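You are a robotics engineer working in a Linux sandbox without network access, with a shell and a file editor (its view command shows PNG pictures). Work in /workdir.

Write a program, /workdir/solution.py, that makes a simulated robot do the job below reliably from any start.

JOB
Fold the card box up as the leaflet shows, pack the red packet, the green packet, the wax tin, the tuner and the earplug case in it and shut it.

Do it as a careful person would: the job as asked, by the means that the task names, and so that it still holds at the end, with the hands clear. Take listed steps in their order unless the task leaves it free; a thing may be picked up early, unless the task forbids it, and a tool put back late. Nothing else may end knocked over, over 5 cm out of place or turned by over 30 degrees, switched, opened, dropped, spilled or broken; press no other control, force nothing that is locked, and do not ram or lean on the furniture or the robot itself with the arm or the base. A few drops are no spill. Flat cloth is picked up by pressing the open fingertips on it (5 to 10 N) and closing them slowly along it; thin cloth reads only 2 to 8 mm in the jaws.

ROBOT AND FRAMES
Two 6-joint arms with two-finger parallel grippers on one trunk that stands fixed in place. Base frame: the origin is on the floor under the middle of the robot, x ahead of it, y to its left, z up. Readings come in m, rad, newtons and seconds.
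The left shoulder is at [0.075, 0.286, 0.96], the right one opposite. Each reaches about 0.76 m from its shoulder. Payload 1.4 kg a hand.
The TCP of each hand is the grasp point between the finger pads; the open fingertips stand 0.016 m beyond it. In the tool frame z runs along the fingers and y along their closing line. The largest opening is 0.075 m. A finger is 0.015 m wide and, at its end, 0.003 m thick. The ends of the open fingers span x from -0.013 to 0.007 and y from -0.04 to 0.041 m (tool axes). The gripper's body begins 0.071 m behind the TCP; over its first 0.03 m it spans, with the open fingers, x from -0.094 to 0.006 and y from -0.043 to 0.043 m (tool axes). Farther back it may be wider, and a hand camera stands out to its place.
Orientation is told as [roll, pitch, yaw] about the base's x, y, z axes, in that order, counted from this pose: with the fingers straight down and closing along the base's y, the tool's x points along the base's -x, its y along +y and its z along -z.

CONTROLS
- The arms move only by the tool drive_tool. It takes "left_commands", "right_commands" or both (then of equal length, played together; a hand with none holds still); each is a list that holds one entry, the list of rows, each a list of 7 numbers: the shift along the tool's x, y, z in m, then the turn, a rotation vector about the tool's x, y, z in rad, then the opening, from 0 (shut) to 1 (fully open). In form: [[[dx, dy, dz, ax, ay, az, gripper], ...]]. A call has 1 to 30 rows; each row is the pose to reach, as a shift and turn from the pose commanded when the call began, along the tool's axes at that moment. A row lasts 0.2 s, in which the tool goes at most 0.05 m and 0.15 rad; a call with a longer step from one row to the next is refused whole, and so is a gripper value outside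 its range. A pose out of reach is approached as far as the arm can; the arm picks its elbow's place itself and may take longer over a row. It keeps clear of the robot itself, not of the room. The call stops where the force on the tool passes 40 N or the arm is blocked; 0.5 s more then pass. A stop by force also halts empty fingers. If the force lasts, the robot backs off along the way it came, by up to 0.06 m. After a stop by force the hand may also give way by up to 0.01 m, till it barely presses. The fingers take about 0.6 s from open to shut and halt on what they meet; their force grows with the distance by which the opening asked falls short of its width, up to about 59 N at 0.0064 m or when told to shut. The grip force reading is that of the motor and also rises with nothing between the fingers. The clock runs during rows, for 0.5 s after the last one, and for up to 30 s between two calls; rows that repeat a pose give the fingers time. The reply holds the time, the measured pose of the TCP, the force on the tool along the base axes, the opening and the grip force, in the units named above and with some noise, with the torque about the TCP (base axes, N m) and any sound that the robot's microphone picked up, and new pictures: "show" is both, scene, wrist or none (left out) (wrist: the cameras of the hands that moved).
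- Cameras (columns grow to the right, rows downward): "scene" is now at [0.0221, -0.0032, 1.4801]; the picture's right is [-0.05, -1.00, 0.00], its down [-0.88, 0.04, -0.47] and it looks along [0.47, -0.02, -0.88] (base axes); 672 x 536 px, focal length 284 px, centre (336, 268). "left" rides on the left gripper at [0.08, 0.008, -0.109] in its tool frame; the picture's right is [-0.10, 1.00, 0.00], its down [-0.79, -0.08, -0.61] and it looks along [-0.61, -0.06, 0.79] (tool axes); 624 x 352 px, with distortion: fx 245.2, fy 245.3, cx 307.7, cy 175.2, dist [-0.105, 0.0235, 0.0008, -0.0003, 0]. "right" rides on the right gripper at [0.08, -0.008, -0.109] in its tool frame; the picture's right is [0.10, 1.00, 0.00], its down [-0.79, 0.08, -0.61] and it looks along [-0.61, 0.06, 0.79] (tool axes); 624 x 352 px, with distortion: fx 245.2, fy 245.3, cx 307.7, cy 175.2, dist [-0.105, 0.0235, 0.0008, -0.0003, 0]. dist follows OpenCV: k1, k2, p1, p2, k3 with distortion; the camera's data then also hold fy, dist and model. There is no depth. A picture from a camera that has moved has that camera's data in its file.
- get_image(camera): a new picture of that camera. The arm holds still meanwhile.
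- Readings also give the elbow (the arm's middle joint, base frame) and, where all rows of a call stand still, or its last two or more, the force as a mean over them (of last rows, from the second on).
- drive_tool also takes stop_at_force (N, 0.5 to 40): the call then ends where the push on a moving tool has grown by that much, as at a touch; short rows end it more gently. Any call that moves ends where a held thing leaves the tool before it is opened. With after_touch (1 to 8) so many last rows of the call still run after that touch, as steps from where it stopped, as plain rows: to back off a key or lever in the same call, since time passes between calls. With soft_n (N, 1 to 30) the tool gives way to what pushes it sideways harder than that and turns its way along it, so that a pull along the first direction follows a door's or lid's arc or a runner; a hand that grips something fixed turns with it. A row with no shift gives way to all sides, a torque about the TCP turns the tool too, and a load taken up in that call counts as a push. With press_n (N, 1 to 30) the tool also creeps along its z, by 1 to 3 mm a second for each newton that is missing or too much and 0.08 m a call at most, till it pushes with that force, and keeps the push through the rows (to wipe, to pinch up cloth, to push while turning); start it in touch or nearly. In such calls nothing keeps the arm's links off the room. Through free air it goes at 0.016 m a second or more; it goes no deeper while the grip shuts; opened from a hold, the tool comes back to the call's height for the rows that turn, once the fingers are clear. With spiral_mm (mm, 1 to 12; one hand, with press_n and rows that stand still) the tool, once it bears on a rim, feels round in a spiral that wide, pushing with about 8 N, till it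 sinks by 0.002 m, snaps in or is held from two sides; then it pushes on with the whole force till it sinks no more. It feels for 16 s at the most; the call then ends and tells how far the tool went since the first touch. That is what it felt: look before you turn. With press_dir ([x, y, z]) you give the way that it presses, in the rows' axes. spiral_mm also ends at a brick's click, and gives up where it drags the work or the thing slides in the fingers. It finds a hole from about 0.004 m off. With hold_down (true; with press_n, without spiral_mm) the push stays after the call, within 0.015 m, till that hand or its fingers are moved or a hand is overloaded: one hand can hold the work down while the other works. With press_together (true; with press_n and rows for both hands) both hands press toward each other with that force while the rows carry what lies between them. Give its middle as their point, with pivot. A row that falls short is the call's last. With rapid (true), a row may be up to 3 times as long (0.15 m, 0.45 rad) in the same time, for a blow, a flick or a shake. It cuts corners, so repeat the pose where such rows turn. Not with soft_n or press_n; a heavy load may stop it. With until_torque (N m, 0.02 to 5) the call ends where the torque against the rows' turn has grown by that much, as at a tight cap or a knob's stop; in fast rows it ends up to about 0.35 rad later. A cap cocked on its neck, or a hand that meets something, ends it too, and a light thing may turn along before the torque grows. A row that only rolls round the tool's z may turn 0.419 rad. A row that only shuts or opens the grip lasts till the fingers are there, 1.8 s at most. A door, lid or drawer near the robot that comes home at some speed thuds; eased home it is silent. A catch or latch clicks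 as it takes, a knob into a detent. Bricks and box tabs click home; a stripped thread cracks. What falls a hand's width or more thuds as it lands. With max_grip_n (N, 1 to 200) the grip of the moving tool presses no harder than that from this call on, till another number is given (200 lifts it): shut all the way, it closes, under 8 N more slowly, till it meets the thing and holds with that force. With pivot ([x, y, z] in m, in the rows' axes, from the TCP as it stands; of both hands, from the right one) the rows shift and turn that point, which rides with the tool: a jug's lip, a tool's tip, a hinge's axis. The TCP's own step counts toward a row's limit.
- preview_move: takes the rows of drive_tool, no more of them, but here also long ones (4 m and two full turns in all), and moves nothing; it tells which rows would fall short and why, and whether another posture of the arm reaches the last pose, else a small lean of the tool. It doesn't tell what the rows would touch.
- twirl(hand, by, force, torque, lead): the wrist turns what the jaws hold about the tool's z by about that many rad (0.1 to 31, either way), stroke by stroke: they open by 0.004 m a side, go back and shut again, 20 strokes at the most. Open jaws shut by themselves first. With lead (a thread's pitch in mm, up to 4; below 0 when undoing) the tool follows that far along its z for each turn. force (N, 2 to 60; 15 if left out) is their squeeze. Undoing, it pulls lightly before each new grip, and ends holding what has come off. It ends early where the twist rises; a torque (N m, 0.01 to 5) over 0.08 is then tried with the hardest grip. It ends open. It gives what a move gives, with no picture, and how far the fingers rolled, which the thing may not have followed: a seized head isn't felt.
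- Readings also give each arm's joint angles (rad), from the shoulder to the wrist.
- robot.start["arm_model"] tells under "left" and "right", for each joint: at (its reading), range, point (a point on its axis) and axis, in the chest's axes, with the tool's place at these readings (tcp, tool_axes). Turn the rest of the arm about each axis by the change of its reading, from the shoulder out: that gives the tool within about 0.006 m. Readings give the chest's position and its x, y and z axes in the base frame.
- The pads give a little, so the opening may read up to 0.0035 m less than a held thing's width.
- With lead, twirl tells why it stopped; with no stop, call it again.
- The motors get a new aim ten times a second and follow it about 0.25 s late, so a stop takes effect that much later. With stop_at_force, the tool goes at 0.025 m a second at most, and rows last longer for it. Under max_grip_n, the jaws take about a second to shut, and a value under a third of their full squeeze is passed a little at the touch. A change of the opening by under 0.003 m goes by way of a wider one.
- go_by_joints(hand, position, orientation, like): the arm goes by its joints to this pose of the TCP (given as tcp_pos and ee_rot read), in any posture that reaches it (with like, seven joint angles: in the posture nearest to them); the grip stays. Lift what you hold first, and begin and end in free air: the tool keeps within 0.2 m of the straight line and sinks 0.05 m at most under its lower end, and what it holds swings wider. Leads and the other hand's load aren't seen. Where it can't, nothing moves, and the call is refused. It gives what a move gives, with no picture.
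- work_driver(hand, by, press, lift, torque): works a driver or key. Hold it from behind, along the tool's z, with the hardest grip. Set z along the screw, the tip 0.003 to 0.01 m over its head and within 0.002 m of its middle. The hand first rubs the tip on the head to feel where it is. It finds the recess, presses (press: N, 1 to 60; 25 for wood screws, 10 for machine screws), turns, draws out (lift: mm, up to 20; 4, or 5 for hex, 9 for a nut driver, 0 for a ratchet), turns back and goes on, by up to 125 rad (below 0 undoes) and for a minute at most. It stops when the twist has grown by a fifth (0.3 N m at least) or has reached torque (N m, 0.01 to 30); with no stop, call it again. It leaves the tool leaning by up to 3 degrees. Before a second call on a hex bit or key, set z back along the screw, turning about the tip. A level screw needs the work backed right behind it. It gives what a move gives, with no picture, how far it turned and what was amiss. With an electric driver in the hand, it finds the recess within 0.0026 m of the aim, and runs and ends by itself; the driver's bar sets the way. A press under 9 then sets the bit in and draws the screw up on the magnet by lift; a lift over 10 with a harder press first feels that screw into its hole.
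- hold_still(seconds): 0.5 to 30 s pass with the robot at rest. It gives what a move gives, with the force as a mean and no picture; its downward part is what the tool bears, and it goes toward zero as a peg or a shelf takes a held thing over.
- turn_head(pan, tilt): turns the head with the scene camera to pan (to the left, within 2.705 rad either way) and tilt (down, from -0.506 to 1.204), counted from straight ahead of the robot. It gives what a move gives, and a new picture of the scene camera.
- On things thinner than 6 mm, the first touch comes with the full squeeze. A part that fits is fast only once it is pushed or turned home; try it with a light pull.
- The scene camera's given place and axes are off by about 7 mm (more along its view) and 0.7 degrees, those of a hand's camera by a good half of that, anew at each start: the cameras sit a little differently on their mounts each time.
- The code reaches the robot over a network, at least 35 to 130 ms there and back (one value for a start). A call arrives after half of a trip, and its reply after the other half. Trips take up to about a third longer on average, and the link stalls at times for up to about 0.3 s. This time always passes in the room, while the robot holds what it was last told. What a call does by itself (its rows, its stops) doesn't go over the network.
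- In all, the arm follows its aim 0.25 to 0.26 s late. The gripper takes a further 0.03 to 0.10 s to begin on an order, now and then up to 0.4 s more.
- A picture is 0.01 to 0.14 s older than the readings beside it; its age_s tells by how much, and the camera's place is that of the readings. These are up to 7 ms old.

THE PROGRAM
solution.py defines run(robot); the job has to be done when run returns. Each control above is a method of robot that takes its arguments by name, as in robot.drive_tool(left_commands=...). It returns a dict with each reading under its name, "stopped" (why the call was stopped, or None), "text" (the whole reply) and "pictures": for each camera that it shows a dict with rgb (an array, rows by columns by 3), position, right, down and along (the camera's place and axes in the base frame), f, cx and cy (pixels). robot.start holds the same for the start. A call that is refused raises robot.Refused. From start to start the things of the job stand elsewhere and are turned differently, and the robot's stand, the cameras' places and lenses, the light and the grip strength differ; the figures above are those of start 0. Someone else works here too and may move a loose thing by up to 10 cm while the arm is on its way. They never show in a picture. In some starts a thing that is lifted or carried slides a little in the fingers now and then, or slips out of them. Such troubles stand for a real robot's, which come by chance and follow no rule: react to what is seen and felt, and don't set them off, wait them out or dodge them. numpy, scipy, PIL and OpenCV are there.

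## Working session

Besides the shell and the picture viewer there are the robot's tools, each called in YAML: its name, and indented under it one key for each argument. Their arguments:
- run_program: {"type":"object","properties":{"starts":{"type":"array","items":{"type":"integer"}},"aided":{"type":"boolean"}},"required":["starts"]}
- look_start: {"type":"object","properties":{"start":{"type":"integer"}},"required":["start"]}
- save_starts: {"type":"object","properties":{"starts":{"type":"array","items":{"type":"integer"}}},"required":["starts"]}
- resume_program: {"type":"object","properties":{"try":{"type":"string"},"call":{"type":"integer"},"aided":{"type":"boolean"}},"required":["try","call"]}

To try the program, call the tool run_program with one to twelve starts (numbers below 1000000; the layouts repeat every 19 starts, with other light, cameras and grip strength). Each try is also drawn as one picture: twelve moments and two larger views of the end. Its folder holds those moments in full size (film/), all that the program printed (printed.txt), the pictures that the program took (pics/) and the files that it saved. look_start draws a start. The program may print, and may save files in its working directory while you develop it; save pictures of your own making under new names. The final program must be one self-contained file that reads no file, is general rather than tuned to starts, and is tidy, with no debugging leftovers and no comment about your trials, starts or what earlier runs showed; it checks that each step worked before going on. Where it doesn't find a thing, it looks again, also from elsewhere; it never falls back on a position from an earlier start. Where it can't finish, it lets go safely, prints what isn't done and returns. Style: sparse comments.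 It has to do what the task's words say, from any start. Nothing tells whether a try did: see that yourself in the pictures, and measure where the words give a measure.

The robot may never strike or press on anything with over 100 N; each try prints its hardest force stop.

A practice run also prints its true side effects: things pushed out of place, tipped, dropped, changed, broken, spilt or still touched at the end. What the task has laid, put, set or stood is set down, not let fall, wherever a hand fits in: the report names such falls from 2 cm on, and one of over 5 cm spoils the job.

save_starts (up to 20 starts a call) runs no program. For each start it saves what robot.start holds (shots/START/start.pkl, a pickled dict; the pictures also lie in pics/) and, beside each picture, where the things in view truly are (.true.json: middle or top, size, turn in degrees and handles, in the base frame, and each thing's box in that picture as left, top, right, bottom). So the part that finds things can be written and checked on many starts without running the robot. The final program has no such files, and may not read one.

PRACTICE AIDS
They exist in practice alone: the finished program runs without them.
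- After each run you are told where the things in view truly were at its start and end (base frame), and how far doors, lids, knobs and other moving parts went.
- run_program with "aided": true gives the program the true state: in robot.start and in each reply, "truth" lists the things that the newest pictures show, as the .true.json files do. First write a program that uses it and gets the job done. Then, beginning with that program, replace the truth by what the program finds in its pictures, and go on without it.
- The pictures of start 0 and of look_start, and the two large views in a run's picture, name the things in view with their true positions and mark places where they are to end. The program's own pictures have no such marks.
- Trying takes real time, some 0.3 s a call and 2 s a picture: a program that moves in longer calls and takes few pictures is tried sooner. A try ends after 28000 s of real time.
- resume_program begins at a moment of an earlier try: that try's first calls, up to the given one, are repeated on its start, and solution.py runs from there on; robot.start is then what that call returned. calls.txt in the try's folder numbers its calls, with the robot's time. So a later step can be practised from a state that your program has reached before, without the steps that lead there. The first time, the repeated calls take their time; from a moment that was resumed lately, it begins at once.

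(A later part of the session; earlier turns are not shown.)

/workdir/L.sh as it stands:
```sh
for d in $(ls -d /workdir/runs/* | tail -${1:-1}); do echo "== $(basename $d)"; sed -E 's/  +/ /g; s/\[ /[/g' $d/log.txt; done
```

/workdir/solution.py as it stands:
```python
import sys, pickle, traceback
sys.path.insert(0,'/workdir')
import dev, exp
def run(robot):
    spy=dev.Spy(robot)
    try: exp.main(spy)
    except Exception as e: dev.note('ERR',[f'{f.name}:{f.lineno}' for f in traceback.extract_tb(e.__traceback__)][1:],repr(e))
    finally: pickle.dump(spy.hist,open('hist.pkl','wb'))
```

```bash
cd /workdir && sh L.sh
```

```text
== 032_start6
4 l(-113.4,19.6,-0.4) e(13,10,24) F(-1,-2,23) g47.6/3 x=347 y=180 yaw=-74
5 l(-113.3,19.5,-0.3) e(13,10,24) F(-1,0,22) g47.1/13 
6 l(-112.6,19.6,3.4) e(5,8,24) F(-3,0,23) g47.0/12 ls=10
7 l(-110.5,20.0,7.3) e(-4,4,28) F(-2,-1,22) g46.2/9 ls=21
8 l(-108.6,19.7,10.6) e(-14,-1,34) F(-3,0,21) g44.5/8 ls=31
9 l(-108.1,20.5,13.6) e(-21,-5,39) F(-2,0,18) g41.0/9 ls=39
10 l(-105.3,20.4,16.4) e(-23,-7,44) F(-3,-1,16) g41.0/9 ls=49
11 l(-102.4,20.3,18.7) e(-21,-6,47) F(-4,-2,15) g40.6/9 ls=58
ls=25
left side (90, 0, 1) 88.1 43.1 x=345 y=176 ls=43
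left side (90, 0, 1) 88.3 45.5 y=174 ls=46
left side (90, 0, 5) 88.4 49.8 x=342 y=171 yaw=-76 ls=50
left side (90, 28, 1) 88.5 51.4 y=169 ls=51
left side (120, 0, 1) 118.9 60.0 ls=60
left side (120, 0, 5) 118.8 67.5 y=167 ls=68
46 l(112.8,21.5,-1.8) e(13,10,44) F(-0,-0,20) g47.8/3 
47 l(113.0,21.2,-1.7) e(13,10,44) F(1,1,20) g47.3/8 
48 l(111.4,21.0,2.4) e(25,16,43) F(1,2,21) g47.0/7 rs=11
49 l(109.3,20.7,6.0) e(35,22,44) F(1,1,21) g46.4/9 rs=20
50 l(107.2,19.8,10.1) e(42,26,48) F(0,0,23) g45.9/5 rs=31
51 l(107.5,18.8,13.3) e(42,25,49) F(-0,-2,18) g42.2/6 rs=39
52 l(105.3,19.1,16.6) e(35,21,48) F(-2,0,17) g41.2/10 rs=48
53 l(102.5,19.0,20.0) e(25,15,45) F(-1,-1,16) g41.2/10 rs=58
rs=25
ERR ['main:19', 'go:76', 'move:48'] Trouble('the left hand cannot reach')
```

```bash
cd /workdir && ls && wc -l src/*.py dev.py exp.py solution.py
```

```text
L.sh
M.sh
__pycache__
cal.pkl
cal8a.pkl
cal8b.pkl
col.py
dev.py
exp.py
exp_cal.py
fit.py
kin.py
lib.py
mont.py
old
pics
probe.pkl
probe2.pkl
runs
shots
solution.py
src
start0
t2.py
t3.py
t7.py
t8.py
view
vis.py
  162 src/p1_arm.py
  104 src/p2_motion.py
  104 src/p3_box.py
  188 src/p4_vision.py
   28 src/p5_moves.py
   63 dev.py
   25 exp.py
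    8 solution.py
  682 total
```

```bash
cd /workdir && cat src/p1_arm.py src/p2_motion.py src/p3_box.py
```

```text
"""Fold a card mailer box from its flat blank, pack five things in it and shut it."""
import cv2
import numpy as np
from scipy.ndimage import gaussian_filter1d
from scipy.optimize import least_squares
from scipy.spatial.transform import Rotation

TABLE = 0.72
FINGERTIP = 0.016
OPENING = 0.075
UP = np.array([0.0, 0.0, 1.0])
DOWN = np.diag([-1.0, 1.0, -1.0])
LIMITS = np.array([[-2.583, 3.019], [-1.535, 2.059], [0.035, 3.054],
                   [-1.535, 1.535], [0.035, 3.106], [-2.059, 2.059]])
STIFFNESS = np.array([80.0, 80.0, 85.0, 12.0, 11.0, 11.0])


class Trouble(Exception):
    """A step did not work."""


def vec(*v):
    return np.array(v, float)


def unit(v):
    return v / np.linalg.norm(v, axis=-1, keepdims=True)


def rotv(v):
    return cv2.Rodrigues(np.asarray(v, float))[0]


def rotvec(R):
    return Rotation.from_matrix(R).as_rotvec()


def rx(deg):
    return rotv([np.radians(deg), 0, 0])


def ry(deg):
    return rotv([0, np.radians(deg), 0])


def rz(deg):
    return rotv([0, 0, np.radians(deg)])


def wrap(deg, period=360):
    return (deg + period / 2) % period - period / 2


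def cross(a, b):
    return vec(a[1] * b[2] - a[2] * b[1], a[2] * b[0] - a[0] * b[2], a[0] * b[1] - a[1] * b[0])


class Arm:
    """Kinematics of one arm, and the difference between where it reads and where it is."""

    # joint offsets, base shift, base tilt, sag of the joints, camera shift, camera turn
    PRIOR = np.r_[[0] * 11, 0.01, 0.015, 0.05, 0.1, 0.1, [0] * 6]
    SPREAD = np.r_[[0.04] * 6, [0.02] * 3, [0.005] * 2, 0.008, 0.01, 0.03, 0.04, 0.1, [0.005] * 3, [0.007] * 3]

    def __init__(self, name):
        self.name = name
        self.side = 1.0 if name == 'left' else -1.0
        self.base = vec(0.06, 0.3 * self.side, 0.96)
        self.error = self.PRIOR.copy()

    def bearing(self, p):
        return np.degrees(np.arctan2(p[1] - self.base[1], p[0] - self.base[0]))

    def joints(self, p, R):
        """Joint angles for a read pose, and their margin to the limits."""
        wrist = p - R @ [0.044, 0, 0.1663] - self.base
        az = np.arctan2(wrist[1], wrist[0])
        out, z = vec(np.cos(az), np.sin(az), 0), R[:, 2]
        lean = np.arcsin(max(-1, min(1, z[1] * out[0] - z[0] * out[1])))
        pitch = np.arctan2(z @ out, z[2]) % (2 * np.pi)
        u, v = wrist @ out - 0.02 - 0.074 * np.sin(pitch), wrist[2] - 0.074 * np.cos(pitch)
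        c = (u * u + v * v - 0.264 ** 2 - 0.2523 ** 2) / (2 * 0.264 * 0.2523)
        bend = np.arccos(max(-1, min(1, c)))
        lift = np.arctan2(u, v) - np.arctan2(0.2523 * np.sin(bend), 0.264 + 0.2523 * np.cos(bend))
        x = np.cos(pitch) * out - np.sin(pitch) * UP
        roll = np.arctan2(cross(x, R[:, 0]) @ z, x @ R[:, 0])
        q = vec(-self.side * az, lift, bend + 0.2402, pitch - lift - bend - 0.2402,
                np.pi / 2 + self.side * lean, -self.side * roll)
        return q, min((q - LIMITS[:, 0]).min(), (LIMITS[:, 1] - q).min(), (0.99 - c) * 2)

    def chain(self, q):
        """Tool pose and the places of shoulder, elbow and both wrist joints."""
        out = vec(np.cos(q[0]), -self.side * np.sin(q[0]), 0)

        def way(a):
            return np.sin(a) * out + np.cos(a) * UP
        shoulder = self.base + 0.02 * out
        elbow = shoulder + 0.264 * way(q[1])
        fore = elbow + 0.2523 * way(q[1] + q[2] - 0.2402)
        pitch, lean = q[1] + q[2] + q[3], self.side * (q[4] - np.pi / 2)
        wrist = fore + 0.074 * way(pitch)
        z = np.cos(lean) * way(pitch) + np.sin(lean) * cross(UP, out)
        x = rotv(-self.side * q[5] * z) @ way(pitch + np.pi / 2)
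        R = np.array([x, cross(z, x), z]).T
        return wrist + R @ [0.044, 0, 0.1663], R, (shoulder, elbow, fore, wrist)

    def levers(self, q):
        """Lever of the hand's weight about each joint but the first."""
        _, R, (shoulder, elbow, fore, wrist) = self.chain(q)
        across = cross(UP, unit(shoulder - self.base))
        weight = wrist + R @ [0.015, 0, 0.06]
        axes = (across, across, across, self.side * cross(unit(wrist - fore), across), -self.side * R[:, 2])
        return np.array([-cross(a, weight - at)[2] for a, at in zip(axes, (shoulder, elbow, fore, wrist, wrist))])

    def placed(self, q, levers, error):
        p, R, _ = self.chain(q + error[:6] + np.r_[0, error[11:16] * levers])
        tilt = rotv([error[9], error[10], 0])
        return self.base + tilt @ (p - self.base) + error[6:9], tilt @ R

    def real(self, p, R):
        q = self.joints(p, R)[0]
        return self.placed(q, self.levers(q), self.error)

    def read(self, p, R):
        tilt = rotv([self.error[9], self.error[10], 0]).T
        q = self.joints(self.base + tilt @ (p - self.error[6:9] - self.base), tilt @ R)[0] - self.error[:6]
        return self.chain(q - np.r_[0, self.error[11:16] * self.levers(q)])[:2]

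    def margin(self, p, R):
        return min(self.joints(p - self.error[6:9], R)[1] + 0.02, self.joints(*self.read(p, R))[1])

    def pushing(self, pose, force, at, torque=np.zeros(3)):
        """The pose to command so that the soft arm stays at this one while it pushes with a force at a point."""
        p, R, gap = pose
        q = self.joints(p, R)[0]
        give = np.zeros(6)
        for j, step in enumerate(np.eye(6) * 1e-5):
            moved, turned, _ = self.chain(q + step)
            spin = rotvec(turned @ R.T)
            give[j] = (force @ (moved - p + cross(spin, at - p)) + torque @ spin) / 1e-5 / STIFFNESS[j]
        return (*self.chain(q + give)[:2], gap)

    def spheres(self, p, R, gap):
        """Rows of x, y, z and radius that cover the hand (but for its fingertips) and the forearm."""
        y = gap / 2
        hand = [(x, s * w, z, r) for s in (1, -1) for x, w, z, r in (
            (-0.005, y + 0.006, -0.035, 0.008), (-0.02, y + 0.006, -0.035, 0.008),
            (-0.003, y + 0.01, -0.06, 0.015), (-0.05, y + 0.01, -0.065, 0.015),
            (-0.01, 0.027, -0.086, 0.018), (-0.044, 0.027, -0.086, 0.018), (-0.078, 0.027, -0.086, 0.018))]
        hand += [(-0.044, 0, z, 0.03) for z in (-0.11, -0.14, -0.175)]
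        hand = np.array(hand + [(0.088, 0.008 * self.side, -0.12, 0.024), (0.04, 0, -0.135, 0.01)])
        hand[:, :3] = hand[:, :3] @ R.T + p
        shoulder, elbow, fore, wrist = self.chain(self.joints(p, R)[0])[2]
        motor = wrist + 0.06 * cross(unit(wrist - fore), cross(UP, unit(shoulder - self.base)))
        links = [[*(fore + (elbow - fore) * t), 0.038] for t in np.arange(0, 1, 0.15)]
        return np.vstack([hand, [*motor, 0.033], links])

    def room(self, p, R, gap=OPENING):
        """Clearance of the arm from the table and from the robot's stand."""
        x, _, z, r = self.spheres(p, R, gap).T
        stand = np.hypot(np.maximum(x - 0.168, 0), np.maximum(z - 0.865, 0)) - r
        return min(stand.min(), (z - r - TABLE).min())


class Hands:
    """Moves the hands to real poses; a pose is (TCP, tool axes, opening in m)."""

    def __init__(self, robot):
        self.robot = robot
        self.reply = robot.start
        self.arms = {h: Arm(h) for h in ('left', 'right')}
        self.sent = {h: self.reading(h) for h in self.arms}
        self.opening = {h: min(OPENING, self.gap(h)) for h in self.arms}

    def reading(self, h):
        return vec(*self.reply[h + '_tcp_pos']), Rotation.from_euler('xyz', self.reply[h + '_ee_rot']).as_matrix() @ DOWN

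    def pose(self, h):
        return self.arms[h].real(*self.reading(h))

    def aim(self, h):
        return (*self.arms[h].real(*self.sent[h]), self.opening[h])

    def gap(self, h):
        return self.reply[h + '_finger_gap']

    def squeeze(self, h):
        return self.reply[h + '_gripper_force']

    def rows(self, paths, speed, turn):
        rows = {h: [] for h in paths}
        last = {h: self.aim(h) for h in paths}
        for i in range(max(map(len, paths.values()))):
            goal = {h: path[min(i, len(path) - 1)] for h, path in paths.items()}
            spin = {h: rotvec(last[h][1].T @ goal[h][1]) for h in paths}
            time = max(max(np.linalg.norm(goal[h][0] - last[h][0]) / speed, np.linalg.norm(spin[h]) / turn) for h in paths)
            count = max(1, int(np.ceil(time / 0.2)))
            for h in paths:
                (p, R, gap), (q, _, to) = last[h], goal[h]
                rows[h] += [(p + (q - p) * t, R @ rotv(spin[h] * t), gap + (to - gap) * t)
                            for t in np.arange(1, count + 1) / count]
            last = goal
        return rows

    def move(self, paths, speed=0.2, turn=0.65, wait=0, **options):
        """Drive the hands through their lists of poses; tells why they stopped early, if they did."""
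        rows = self.rows(paths, speed, turn)
        for h in rows:
            if min(self.arms[h].margin(p, R) for p, R, _ in rows[h]) < -0.01:
                raise Trouble(f'the {h} hand cannot reach')
            rows[h] = [(*self.arms[h].read(p, R), gap) for p, R, gap in rows[h] + rows[h][-1:] * wait]
        for i in range(0, len(rows[h]), 30):
            stopped = self.drive({h: part[i:i + 30] for h, part in rows.items()}, options)
            if stopped:
                return stopped
        return None

    def drive(self, rows, options):
        commands = {}
        for h, part in rows.items():
            p0, R0 = self.sent[h]
            commands[h + '_commands'] = [[np.r_[R0.T @ (p - p0), rotvec(R0.T @ R), np.clip(gap / OPENING, 0, 1)].tolist()
                                          for p, R, gap in part]]
        try:
            self.reply = self.robot.drive_tool(**commands, **options)
        except self.robot.Refused as refusal:
            raise Trouble(f'a move was refused: {refusal}')
        for h, part in rows.items():
            self.sent[h], self.opening[h] = part[-1][:2], part[-1][2]
        short = 'out of reach' in self.reply['text']
        if self.reply['stopped'] or short:
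            self.sent.update({h: self.reading(h) for h in (rows if short else self.arms)})
        if short:
            raise Trouble('a move fell short')
        return self.reply['stopped']

    def go(self, h, *poses, **options):
        return self.move({h: poses}, **options)

    def settle(self, h, pose, within=0.001):
        """Go to a pose and take out what the joints' friction leaves; returns the pose commanded."""
        p, R, gap = pose
        self.go(h, pose, speed=0.1)
        for _ in range(4):
            at, axes = self.pose(h)
            if np.linalg.norm(pose[0] - at) < within:
                break
            p, R = p + 0.7 * (pose[0] - at), rotv(0.7 * rotvec(pose[1] @ axes.T)) @ R
            self.go(h, (p, R, gap))
        return p, R, gap

    def rest(self, h):
        return vec(0.3, 0.47 * self.arms[h].side, 0.93), rz(20 * self.arms[h].side) @ DOWN, OPENING

    def park(self, *names):
        paths = {}
        for h in names:
            p, R, gap = self.aim(h)
            paths[h] = [(vec(p[0], p[1], max(p[2], 0.86)), R, gap), self.rest(h)]
            if self.arms[h].margin(*paths[h][0][:2]) < 0.02:
                del paths[h][0]
        self.move(paths)

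    def picture(self, name):
        self.reply = {**self.reply, **self.robot.get_image(camera=name)}
        return View(self.reply['pictures'][name])


def mirrored(half):
    return half + [(-x, y) for x, y in half[::-1]]


def panel_table():
    """Each panel of the blank: parent, a point on its crease, the way it lies from there, outline (mm)."""
    table = {
        'floor': (None, (0, 0), (0, 1), mirrored([(91.5, -71.5), (91.5, 71.5)])),
        'front': ('floor', (0, -71.5), (0, -1), mirrored([(89.5, -116.5), (89.5, -71.5)])),
        'top': ('front', (0, -116.5), (0, -1), mirrored([(89, -123.5), (89, -116.5)])),
        'inner': ('top', (0, -123.5), (0, -1), mirrored(
            [(33, -166), (36, -169), (65, -169), (68, -166), (86.5, -166), (89, -123.5)])),
        'back': ('floor', (0, 71.5), (0, 1), mirrored([(89.5, 71.5), (89.5, 116.5)])),
        'lid': ('back', (0, 116.5), (0, 1), mirrored([(86.5, 116.5), (86.5, 249.5)])),
        'flap': ('lid', (0, 249.5), (0, 1), mirrored([(83, 249.5), (69, 287)]))}
    for s, side in ((1, 'right'), (-1, 'left')):
        for name, parent, (x, y), (u, v), outline in (
                ('side', 'floor', (91.5, 0), (1, 0), [(91.5, -68.5), (136.5, -68.5), (136.5, 68.5), (91.5, 68.5)]),
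                ('front ear', side + ' side', (115, -68.5), (0, -1),
                 [(94.5, -126.5), (125.5, -126.5), (135, -107), (135, -68.5), (94.5, -68.5)]),
                ('back ear', side + ' side', (115, 68.5), (0, 1),
                 [(94.5, 68.5), (135, 68.5), (135, 101), (123.5, 120.7), (94.5, 120.7)]),
                ('wing', 'lid', (86.5, 190), (1, 0),
                 [(86.5, 121), (100, 129), (110, 140), (118, 152), (124.5, 167), (124.5, 229), (86.5, 242.7)])):
            table[f'{side} {name}'] = (parent, (s * x, y), (s * u, v), [(s * a, b) for a, b in outline[::s]])
    return {name: (parent, vec(*at, 0) / 1000, vec(*way, 0), np.array(outline) / 1000)
            for name, (parent, at, way, outline) in table.items()}


PANELS = panel_table()
CARD = 0.003


def edge_points(name, step=0.005):
    """Points on a panel's free edges and on its crease: place, outward way, whether on the crease."""
    parent, at, way, outline = PANELS[name]
    rows = []
    for a, b in zip(outline, np.roll(outline, -1, 0)):
        length, along = np.linalg.norm(b - a), unit(b - a)
        out = vec(along[1], -along[0], 0)
        if any(p == name and w @ out > 0.999 for p, _, w, _ in PANELS.values()):
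            continue
        crease = parent is not None and way @ out < -0.999
        rows += [[*(a + along * s), 0, *out, crease] for s in np.arange(0.003, length - 0.002, step)]
    return np.array(rows).reshape(-1, 7)


EDGES = {name: edge_points(name) for name in PANELS}


class Box:
    """Where the floor lies (x, y in m; yaw in degrees) and how far each crease is folded (degrees)."""

    def __init__(self, x, y, yaw, **folds):
        self.state = {'x': x, 'y': y, 'yaw': yaw, **dict.fromkeys(PANELS, 0.0), **folds}

    def __getitem__(self, key):
        return self.state[key]

    def changed(self, changes):
        return Box(**{**self.state, **changes})

    def frame(self, name='floor'):
        """Shift and turn that take a panel from the flat blank to where it is."""
        parent, at, way, _ = PANELS[name]
        if parent is None:
            return vec(self['x'], self['y'], TABLE + CARD / 2), rz(self['yaw'])
        p, R = self.frame(parent)
        fold = rotv(cross(way, UP) * np.radians(self[name]))
        return p + R @ (at - fold @ at), R @ fold

    def at(self, x, y, z):
        """A point given in mm from the floor's middle, z from the table."""
        return vec(self['x'], self['y'], TABLE) + rz(self['yaw']) @ vec(x, y, z) / 1000

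    def edges(self, eye):
        """Edge points that can be seen from a place: point, outward way, way along, crease flag, panel."""
        frames = {name: self.frame(name) for name in PANELS}
        parts = []
        for i, (name, (p, R)) in enumerate(frames.items()):
            e = EDGES[name]
            face = R[:, 2] * np.sign((eye - p) @ R[:, 2]) * CARD / 2
            out = e[:, 3:6] @ R.T
            parts.append(np.c_[e[:, :3] @ R.T + p + face, out, np.cross(R[:, 2], out), e[:, 6], np.full(len(e), i)])
        e = np.vstack(parts)
        e = e[self.depth(eye, e[:, :3]) > 1 - 0.004 / np.linalg.norm(e[:, :3] - eye, axis=1)]
        return e[:, :3], e[:, 3:6], e[:, 6:9], e[:, 9] > 0, e[:, 10].astype(int)

    def depth(self, eye, points):
        """How far along the rays from the eye to these points the card is met first."""
        nearest = np.full(len(points), np.inf)
        for name, (_, _, _, outline) in PANELS.items():
            p, R = self.frame(name)
            start, rays = (eye - p) @ R, (points - eye) @ R
            t = -start[2] / (rays[:, 2] + 1e-12)
            a = outline[None] - (start[:2] + t[:, None] * rays[:, :2])[:, None]
            b = np.roll(a, -1, 1)
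            crossed = ((a[..., 1] > 0) != (b[..., 1] > 0)) & (
                (a[..., 0] * b[..., 1] - a[..., 1] * b[..., 0] > 0) == (b[..., 1] > 0))
            hit = (crossed.sum(1) % 2 == 1) & (t > 0)
            nearest[hit] = np.minimum(nearest[hit], t[hit])
        return nearest
```

```bash
cd /workdir && cat src/p4_vision.py src/p5_moves.py dev.py exp.py solution.py L.sh M.sh
```

```text
class View:
    """A picture with its camera."""

    def __init__(self, picture):
        self.eye = vec(*picture['position'])
        self.axes = Rotation.from_matrix(np.c_[picture['right'], picture['down'], picture['along']]).as_matrix()
        self.focal = vec(picture['f'], picture.get('fy', picture['f']))
        self.centre = vec(picture['cx'], picture['cy'])
        self.lens = picture.get('dist', np.zeros(5))
        self.rgb = cv2.GaussianBlur(picture['rgb'].astype(np.float32), (0, 0), 0.6)
        self.light = self.rgb.sum(2)
        self.brown = (self.rgb[..., 0] - self.rgb[..., 2]) / (self.light + 30)
        self.hidden = np.zeros_like(self.light)

    def project(self, points, nudge=np.zeros(6)):
        local = (points - self.eye - nudge[:3]) @ (rotv(nudge[3:]) @ self.axes)
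        depth = np.maximum(local[..., 2], 0.01)
        x, y = local[..., 0] / depth, local[..., 1] / depth
        k1, k2, p1, p2 = self.lens[:4]
        r2 = x * x + y * y
        gain = 1 + k1 * r2 + k2 * r2 * r2
        return self.centre + self.focal * np.stack([x * gain + 2 * p1 * x * y + p2 * (r2 + 2 * x * x),
                                                    y * gain + p1 * (r2 + 2 * y * y) + 2 * p2 * x * y], -1)

    def shift(self, nudge):
        self.eye, self.axes = self.eye + nudge[:3], rotv(nudge[3:]) @ self.axes

    def sees(self, pixels):
        inside = (pixels > 3).all(-1) & (pixels < vec(*self.light.shape[::-1]) - 4).all(-1)
        return inside & (sample(self.hidden, pixels) < 0.01)

    def plan(self, image, low, high, step, z):
        """The picture laid on a level plane; rows run along x and columns along y."""
        x, y = np.meshgrid(np.arange(low[0], high[0], step), np.arange(low[1], high[1], step), indexing='ij')
        return sample(image, self.project(np.stack([x, y, np.full_like(x, z)], -1)))


def sample(image, pixels):
    grid = np.clip(pixels, -9, 9999).astype(np.float32).reshape(len(pixels), -1, 2)
    found = cv2.remap(image, grid[..., 0], grid[..., 1], cv2.INTER_LINEAR, borderMode=cv2.BORDER_REPLICATE)
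    return found.reshape(pixels.shape[:-1] + image.shape[2:])


def find_blank(view):
    """Match the outline of the flat blank on the whole table; returns the box and a score up to 1."""
    step, low, half = 0.005, vec(-0.1, -0.5), 64
    brown = view.plan(view.brown, low, (1.0, 0.8), step, TABLE)
    table, card = np.percentile(brown[80:150, 70:190], (20, 88))
    mask = np.clip((brown - table) / (card - table), 0, 1).astype(np.float32)
    best = (0, None)
    for yaw in range(-180, 180, 3):
        shape = np.zeros((2 * half + 1, 2 * half + 1), np.float32)
        for _, _, _, outline in PANELS.values():
            corners = (outline @ rz(yaw)[:2, :2].T / step + half)[:, ::-1]
            cv2.fillPoly(shape, [np.int32(np.round(corners * 16))], 1, shift=4)
        ring = cv2.dilate(shape, np.ones((7, 7))) - shape
        _, score, _, (j, i) = cv2.minMaxLoc(cv2.matchTemplate(mask, shape / shape.sum() - ring / ring.sum(), cv2.TM_CCORR))
        if score > best[0]:
            best = score, Box(*(low + (vec(i, j) + half) * step), yaw)
    return best[::-1]


def match_edges(view, box, reach):
    """Seek the box's outline and creases in the picture, within reach pixels of where they should be."""
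    points, out, along, crease, _ = box.edges(view.eye)
    pixels = view.project(points)
    normal = unit((view.project(points + 0.001 * along) - pixels)[:, ::-1] * [1, -1] + 1e-9)
    normal *= np.sign(((view.project(points + 0.001 * out) - pixels) * normal).sum(1))[:, None]
    lines = pixels[:, None] + normal[:, None] * np.arange(-reach - 2, reach + 2.1, 0.25)[None, :, None]
    fall = -gaussian_filter1d(sample(view.brown, lines), 4, order=1, mode='nearest') / 0.004
    dip = gaussian_filter1d(np.log(sample(view.light, lines) + 1), 8, order=2, mode='nearest', truncate=8) / 0.00025
    score = np.where(crease[:, None], dip, fall)[:, 8:-8]
    best, each = score.argmax(1), np.arange(len(score))
    found = lines[each, best + 8]
    open_edge = np.isinf(box.depth(view.eye, points + 0.008 * out))
    good = (score[each, best] > 1) & (best > 0) & (best < score.shape[1] - 1) & view.sees(found) & view.sees(pixels)
    good &= np.where(crease, reach <= 10, open_edge | (reach <= 4))
    return points[good], found[good], normal[good]


def align_camera(view, box, shift, turn, reaches):
    """Correct the camera by the flat blank; returns the covariance of its pose, or None."""
    for reach in reaches:
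        points, found, normal = match_edges(view, box, reach)
        if len(points) < 60:
            return None
        fit = least_squares(lambda n: np.r_[((view.project(points, n) - found) * normal).sum(1), n[:3] / shift, n[3:] / turn],
                            np.zeros(6), loss='cauchy', f_scale=reach / 6, x_scale=0.02)
        view.shift(fit.x)
    if np.median(np.abs(fit.fun)) > 0.5 or len(points) < 150:
        return None
    return np.linalg.inv(fit.jac.T @ fit.jac)


def swing_camera(view, box):
    """Turn a badly known camera roughly onto the blank."""
    points, out, _, crease, _ = box.edges(view.eye)
    keep = ~crease & np.isinf(box.depth(view.eye, points + 0.008 * out))
    inner, outer = (points - 0.01 * out)[keep], (points + 0.01 * out)[keep]

    def contrast(nudge):
        a, b = view.project(inner, nudge), view.project(outer, nudge)
        return ((sample(view.brown, a) - sample(view.brown, b)) * (view.sees(a) & view.sees(b))).sum()
    turns = np.radians(np.arange(-12, 12.1, 1.5))
    view.shift(max((np.r_[0, 0, 0, view.axes @ [a, b, 0]] for a in turns for b in turns), key=contrast))


def gripper_mask(views):
    """The pixels that stay dark in all of a hand's pictures."""
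    light = np.median([v.light / np.median(v.light[:150]) for v in views], 0)
    finger = np.percentile(light[170:, 200:420], 25)
    mask = cv2.resize(light, None, fx=4, fy=4) < (finger + np.median(light[60:110, 220:400])) / 2
    _, parts = cv2.connectedComponents(mask.astype(np.uint8))
    return parts == np.bincount(parts[-200:, 900:1600][mask[-200:, 900:1600]], minlength=1).argmax()


def fingertip_pixel(mask, near):
    u, v = np.int32(near * 4)
    rows, columns = np.nonzero(mask[v - 120:v + 120, u - 140:u + 140])
    if not len(rows):
        return near
    top = rows <= rows.min() + 6
    return (vec(u - 140 + columns[top].mean(), v - 120 + rows.min()) - 1.5) / 4


def survey_poses(arm, box, count):
    """Varied poses from which the hand's camera sees much of the blank."""
    rng, found = np.random.default_rng(0), []
    for _ in range(1500):
        target = box.at(rng.uniform(-70, 70), rng.uniform(-110, 130), 0)
        R = rz(arm.bearing(target)) @ ry(rng.uniform(-40, 25)) @ rx(rng.uniform(-45, 45)) @ rz(rng.uniform(-100, 100)) @ DOWN
        look, camera = R @ [-0.61, 0, 0.79], R @ [0.08, 0, -0.109]
        p = target + look * (rng.uniform(0.08, 0.13) + camera[2]) / min(look[2], -0.1) - camera
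        if look[2] < -0.55 and arm.joints(p, R)[1] > 0.25 and arm.room(p, R) > 0.045:
            found.append((p, R, OPENING))
            if len(found) == 80:
                break
    if len(found) < count:
        raise Trouble(f'the {arm.name} hand cannot look at the blank')
    joints = np.array([arm.joints(p, R)[0] for p, R, _ in found]) * [1.5, 1.5, 1, 1, 1, 0.6]
    chosen = [0]
    while len(chosen) < count:
        chosen.append(np.linalg.norm(joints[:, None] - joints[chosen], axis=2).min(1).argmax())
    return [found[i] for i in sorted(chosen, key=lambda i: joints[i, 5])]


def calibrate(hands, h, box, count):
    """Find an arm's errors from its camera's pictures of the flat blank."""
    arm, shots = hands.arms[h], []
    for pose in survey_poses(arm, box, count):
        try:
            hands.go(h, pose, wait=2)
        except Trouble:
            continue
        shots.append((hands.picture(h), *hands.reading(h)))
    mask = gripper_mask([view for view, _, _ in shots])
    arm.hidden = cv2.dilate(mask[2::4, 2::4].astype(np.float32), np.ones((9, 9)))
    view, p, R = shots[0]
    place, axes = R.T @ (view.eye - p), R.T @ view.axes
    tips = np.array([[0.0, s * 0.0387, FINGERTIP] for s in (1, -1)])
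    tip_pixels = np.array([fingertip_pixel(mask, near) for near in view.project(tips @ R.T + p)])
    sightings = []
    for view, p, R in shots:
        view.hidden = arm.hidden
        swing_camera(view, box)
        spread = align_camera(view, box, 0.02, 0.1, (24, 16, 10, 6, 4, 4))
        if spread is not None:
            q = arm.joints(p, R)[0]
            weight = np.linalg.inv(np.linalg.cholesky(spread + np.diag([0.0005] * 3 + [0.0015] * 3) ** 2))
            sightings.append((q, arm.levers(q), view.eye, view.axes, weight))
    if len(sightings) < 4:
        raise Trouble(f'the {h} camera does not see the blank')
    view.eye, view.axes = place, axes

    def misfit(error):
        parts = [(error - arm.PRIOR) / arm.SPREAD, (view.project(tips, error[16:]) - tip_pixels).ravel() / TIPSIG]
        for q, levers, eye, seen, weight in sightings:
            p, R = arm.placed(q, levers, error)
            parts.append(weight @ np.r_[p + R @ (place + error[16:19]) - eye, rotvec(R @ rotv(error[19:]) @ axes @ seen.T)])
        return np.concatenate(parts)
    fit = least_squares(misfit, least_squares(misfit, arm.PRIOR, x_scale=0.01).x, x_scale=0.01, loss='soft_l1', ftol=1e-4)
    note('cal', h, len(sightings), fit.fun[26:].std(), 'tips', fit.fun[22:26] * TIPSIG, 'off', np.degrees(fit.x[:6]), 'base', fit.x[6:9] * 1e3, 'tilt', np.degrees(fit.x[9:11]), 'sag', fit.x[11:16] * 100, 'cam', fit.x[16:19] * 1e3)
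    if fit.fun[26:].std() > 2.5:
        raise Trouble(f'the pictures of the {h} camera disagree')
    arm.error = fit.x
TIPSIG = 20


def tool_axes(fingers, closing):
    return np.c_[cross(closing, fingers), closing, fingers]


def swing(start, end, step=12):
    return np.linspace(start, end, int(abs(end - start) / step) + 2)


def pinch_pose(box, name, spot, length, flip, angle, lift=0.0, spare=0.0, sink=0.0):
    """One fingertip on the crease of a panel that lies flat, the other at the panel's edge."""
    parent, _, way, _ = PANELS[name]
    p, R = box.frame(parent)
    crease = p + R @ vec(*spot, 0) / 1000 + lift * UP
    inner = crease + R @ (-(0.002 + spare) * way + (CARD / 2 - sink) * UP)
    outer = crease + R @ rotv(cross(way, UP) * np.radians(angle)) @ ((length + spare) * way - CARD / 2 * UP) - 0.67 * sink * UP
    closing = unit(outer - inner)
    axes = tool_axes(cross(closing, R @ cross(way, UP)), flip * closing)
    return ((inner + outer) / 2 - FINGERTIP * axes[:, 2], axes, np.linalg.norm(outer - inner)), inner


def face_pose(box, name, spot, heading, flip, gap, back=0.0, lean=0.0):
    """The fingertips on both faces of a panel at a spot of the blank (mm), the fingers along a heading in it."""
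    p, R = box.frame(name)
    fingers = unit(vec(*heading, 0))
    axes = R @ rotv(cross(UP, fingers) * np.radians(lean)) @ tool_axes(fingers, flip * UP)
    return p + R @ vec(*spot, 0) / 1000 - (FINGERTIP + back) * axes[:, 2], axes, gap
"""dev harness: loads src/*.py into one namespace, with logging"""
import glob, pickle, os, time
import numpy as np
np.set_printoptions(suppress=True,precision=1,linewidth=250)
_log=None
def note(*a):
    global _log
    a=[round(float(x),2) if isinstance(x,(float,np.floating)) else x for x in a]
    if os.getcwd()=='/workdir': print(*a); return
    if _log is None: _log=open('log.txt','w')
    print(*a,file=_log,flush=True)
for f in sorted(glob.glob('/workdir/src/p*.py')): exec(compile(open(f).read(),f,'exec'))
SHORT={'left wing':'lw','right wing':'rw','right front ear':'rfe','left front ear':'lfe','right back ear':'rbe','left back ear':'lbe','wall top':'top','inner wall':'inn','front wall':'fw','back wall':'bw','right side':'rs','left side':'ls','lid':'lid','lid flap':'flap','left lid wing':'lw','right lid wing':'rw'}
MINE={'wall top':'top','inner wall':'inner','front wall':'front','back wall':'back','lid flap':'flap','left lid wing':'left wing','right lid wing':'right wing'}
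class Spy:
    """wraps the robot: counts calls, keeps replies and the truth"""
    def __init__(s,robot):
        s.robot=robot; s.start=robot.start; s.Refused=robot.Refused; s.n=0; s.hist=[]; s.true={}; s.shown={}; s.things={}; s.take(robot.start)
    def take(s,r):
        for t in r.get('truth',[]):
            s.things[t['name']]=t
            if t['name']=='card box': s.true.update(x=t['centre'][0],y=t['centre'][1],yaw=t['yaw']); s.zt=(t['centre'][2]*1e3-721.5,t['tilt'])
            elif 'now' in t: n=t['name'][9:]; s.true[MINE.get(n,n)]=t['now']
    def news(s):
        o=[]
        d=dict(s.true)
        if 'x' in d: d.update(x=d['x']*1e3,y=d['y']*1e3,z=s.zt[0],tilt=s.zt[1])
        for k,v in d.items():
            if abs(v-s.shown.get(k,0))>1.1: s.shown[k]=v; o.append(f"{SHORT.get(k,k)}={v:.0f}")
        return ' '.join(o)
    gauge=None
    def setgauge(s,box): s.gauge=(vec(s.true['x'],s.true['y'],0),vec(box['x'],box['y'],0),box['yaw']-s.true['yaw'])
    def box(s):
        b=Box(**s.true)
        if s.gauge is None: return b
        a,c,d=s.gauge;p=c+rz(d)@(vec(b['x'],b['y'],0)-a)
        return b.changed(dict(x=p[0],y=p[1],yaw=b['yaw']+d))
    def __getattr__(s,k):
        def f(**kw):
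            r=getattr(s.robot,k)(**kw); s.n+=1; s.take(r); s.hist.append((s.n,dict(s.true),r)); return r
        return f
VERBOSE=[False]
_drive=Hands.drive
def drive(s,rows,options):
    try: return _drive(s,rows,options)
    finally:
        r=s.reply
        extra=[l[:90] for l in r['text'].split('\n') if not l.startswith(('left_','right_','t:','chest','head','left joints','right joints','stops so'))]
        if VERBOSE[0] or extra:
            b=s.robot.box() if 'x' in s.robot.true else Box(0,0,0); Y=rz(b['yaw']); o=[]
            f=lambda v,k: ','.join(f'{x:.{k}f}' for x in v)
            for h in rows:
                p,R=s.pose(h); o.append(f"{h[0]}({f((p+R[:,2]*FINGERTIP-b.at(0,0,0))@Y*1e3,1)}) e({f((p-s.aim(h)[0])@Y*1e3,0)}) F({f(r[h+'_wrist_force']@Y,0)}) g{s.gap(h)*1e3:.1f}/{s.squeeze(h):.0f}")
            note(s.robot.n,*o,s.robot.news(),*extra)
Hands.drive=drive
def keep(hands,name,**more):
    d={k:v for k,v in hands.__dict__.items() if k not in('robot','reply')}
    more['gauge']=hands.robot.gauge; pickle.dump((d,more,hands.robot.true),open(name+'.pkl','wb')); note('KEEP',name,hands.robot.n)
def restore(hands,run,name):
    d,more,true=pickle.load(open(glob.glob(f'/workdir/runs/{run}*')[0]+f'/{name}.pkl','rb')); hands.__dict__.update(d); hands.robot.true={**true,**hands.robot.true}
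    hands.robot.gauge=more.get('gauge')
    if hands.robot.gauge is None and 'x' in hands.robot.true: hands.robot.setgauge(more['box'])
    return more
from dev import *
def main(robot):
    H=Hands(robot); box=restore(H,'021_start6','cal')['box']
    h='left';arm=H.arms[h]
    for name,s,N,F,tests in (('left side',-1,21,12,((90,0,1),(90,0,1),(90,0,5),(90,28,1),(120,0,1),(120,0,5))),('right side',1,21,10,((90,0,1),(90,5,1),(90,28,1),(120,28,1),(120,28,1),(120,28,1)))):
        def P(a,N,g=None,**k):
            pose,I=pinch_pose(box,name,(91.5*s,20),.045,-s,a,sink=N*.00015,**k)
            return arm.pushing((*pose[:2],g or pose[2]),-UP*N,I)
        H.go(h,P(0,0,lift=.1,spare=.005),P(0,0,lift=.008,spare=.005));H.settle(h,P(0,0,lift=.005,spare=.005))
        VERBOSE[0]=1;H.go(h,P(0,4,spare=.005),P(0,4,spare=0),P(0,4,spare=0),P(0,N,spare=0),speed=.04)
        H.go(h,P(0,N,.02),max_grip_n=F,wait=3)
        [H.go(h,P(a,min(N,29-a/4),.02),turn=.3) for a in swing(10,60)];VERBOSE[0]=0
        H.go(h,P(55,0,spare=.007),P(40,0,spare=.007,lift=.06),show='wrist');note(robot.news())
        for to,T,n in tests:
            box=robot.box();a=box[name]
            if a<15: return
            l=max(a,42);d=22 if a<42 else 16
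            G=lambda a,g,**k: face_pose(box.changed({name:a}),name,(s*(91.5+d),20),(-s,0),s,g,**k)
            H.go(h,G(a,.022,back=.045,lean=l-a),G(a,.022,lean=l-a),G(a,0,lean=l-a),max_grip_n=200,wait=2)
            for i in range(n): H.go(h,*[G(t,0) for t in (list(swing(to,l)) if i else [])+list(swing(l,to))])
            m=robot.true[name]
            if T: robot.hold_still(seconds=T)
            r=max(42,to*.55)
            H.go(h,*[G(t,0) for t in swing(to,r)],G(r,.022),G(r,.022),G(r,.022,back=.045),show='wrist');note(name,(to,T,n),m,robot.true[name],robot.news())
        box=robot.box()
import sys, pickle, traceback
sys.path.insert(0,'/workdir')
import dev, exp
def run(robot):
    spy=dev.Spy(robot)
    try: exp.main(spy)
    except Exception as e: dev.note('ERR',[f'{f.name}:{f.lineno}' for f in traceback.extract_tb(e.__traceback__)][1:],repr(e))
    finally: pickle.dump(spy.hist,open('hist.pkl','wb'))
for d in $(ls -d /workdir/runs/* | tail -${1:-1}); do echo "== $(basename $d)"; sed -E 's/  +/ /g; s/\[ /[/g' $d/log.txt; done
d=$(ls -d /workdir/runs/* | tail -1)
python3 /workdir/mont.py ${2:-3} ${3:-0.8} $(ls $d/pics/*.png | grep -v /000_ | tail -n ${1:-6})
```

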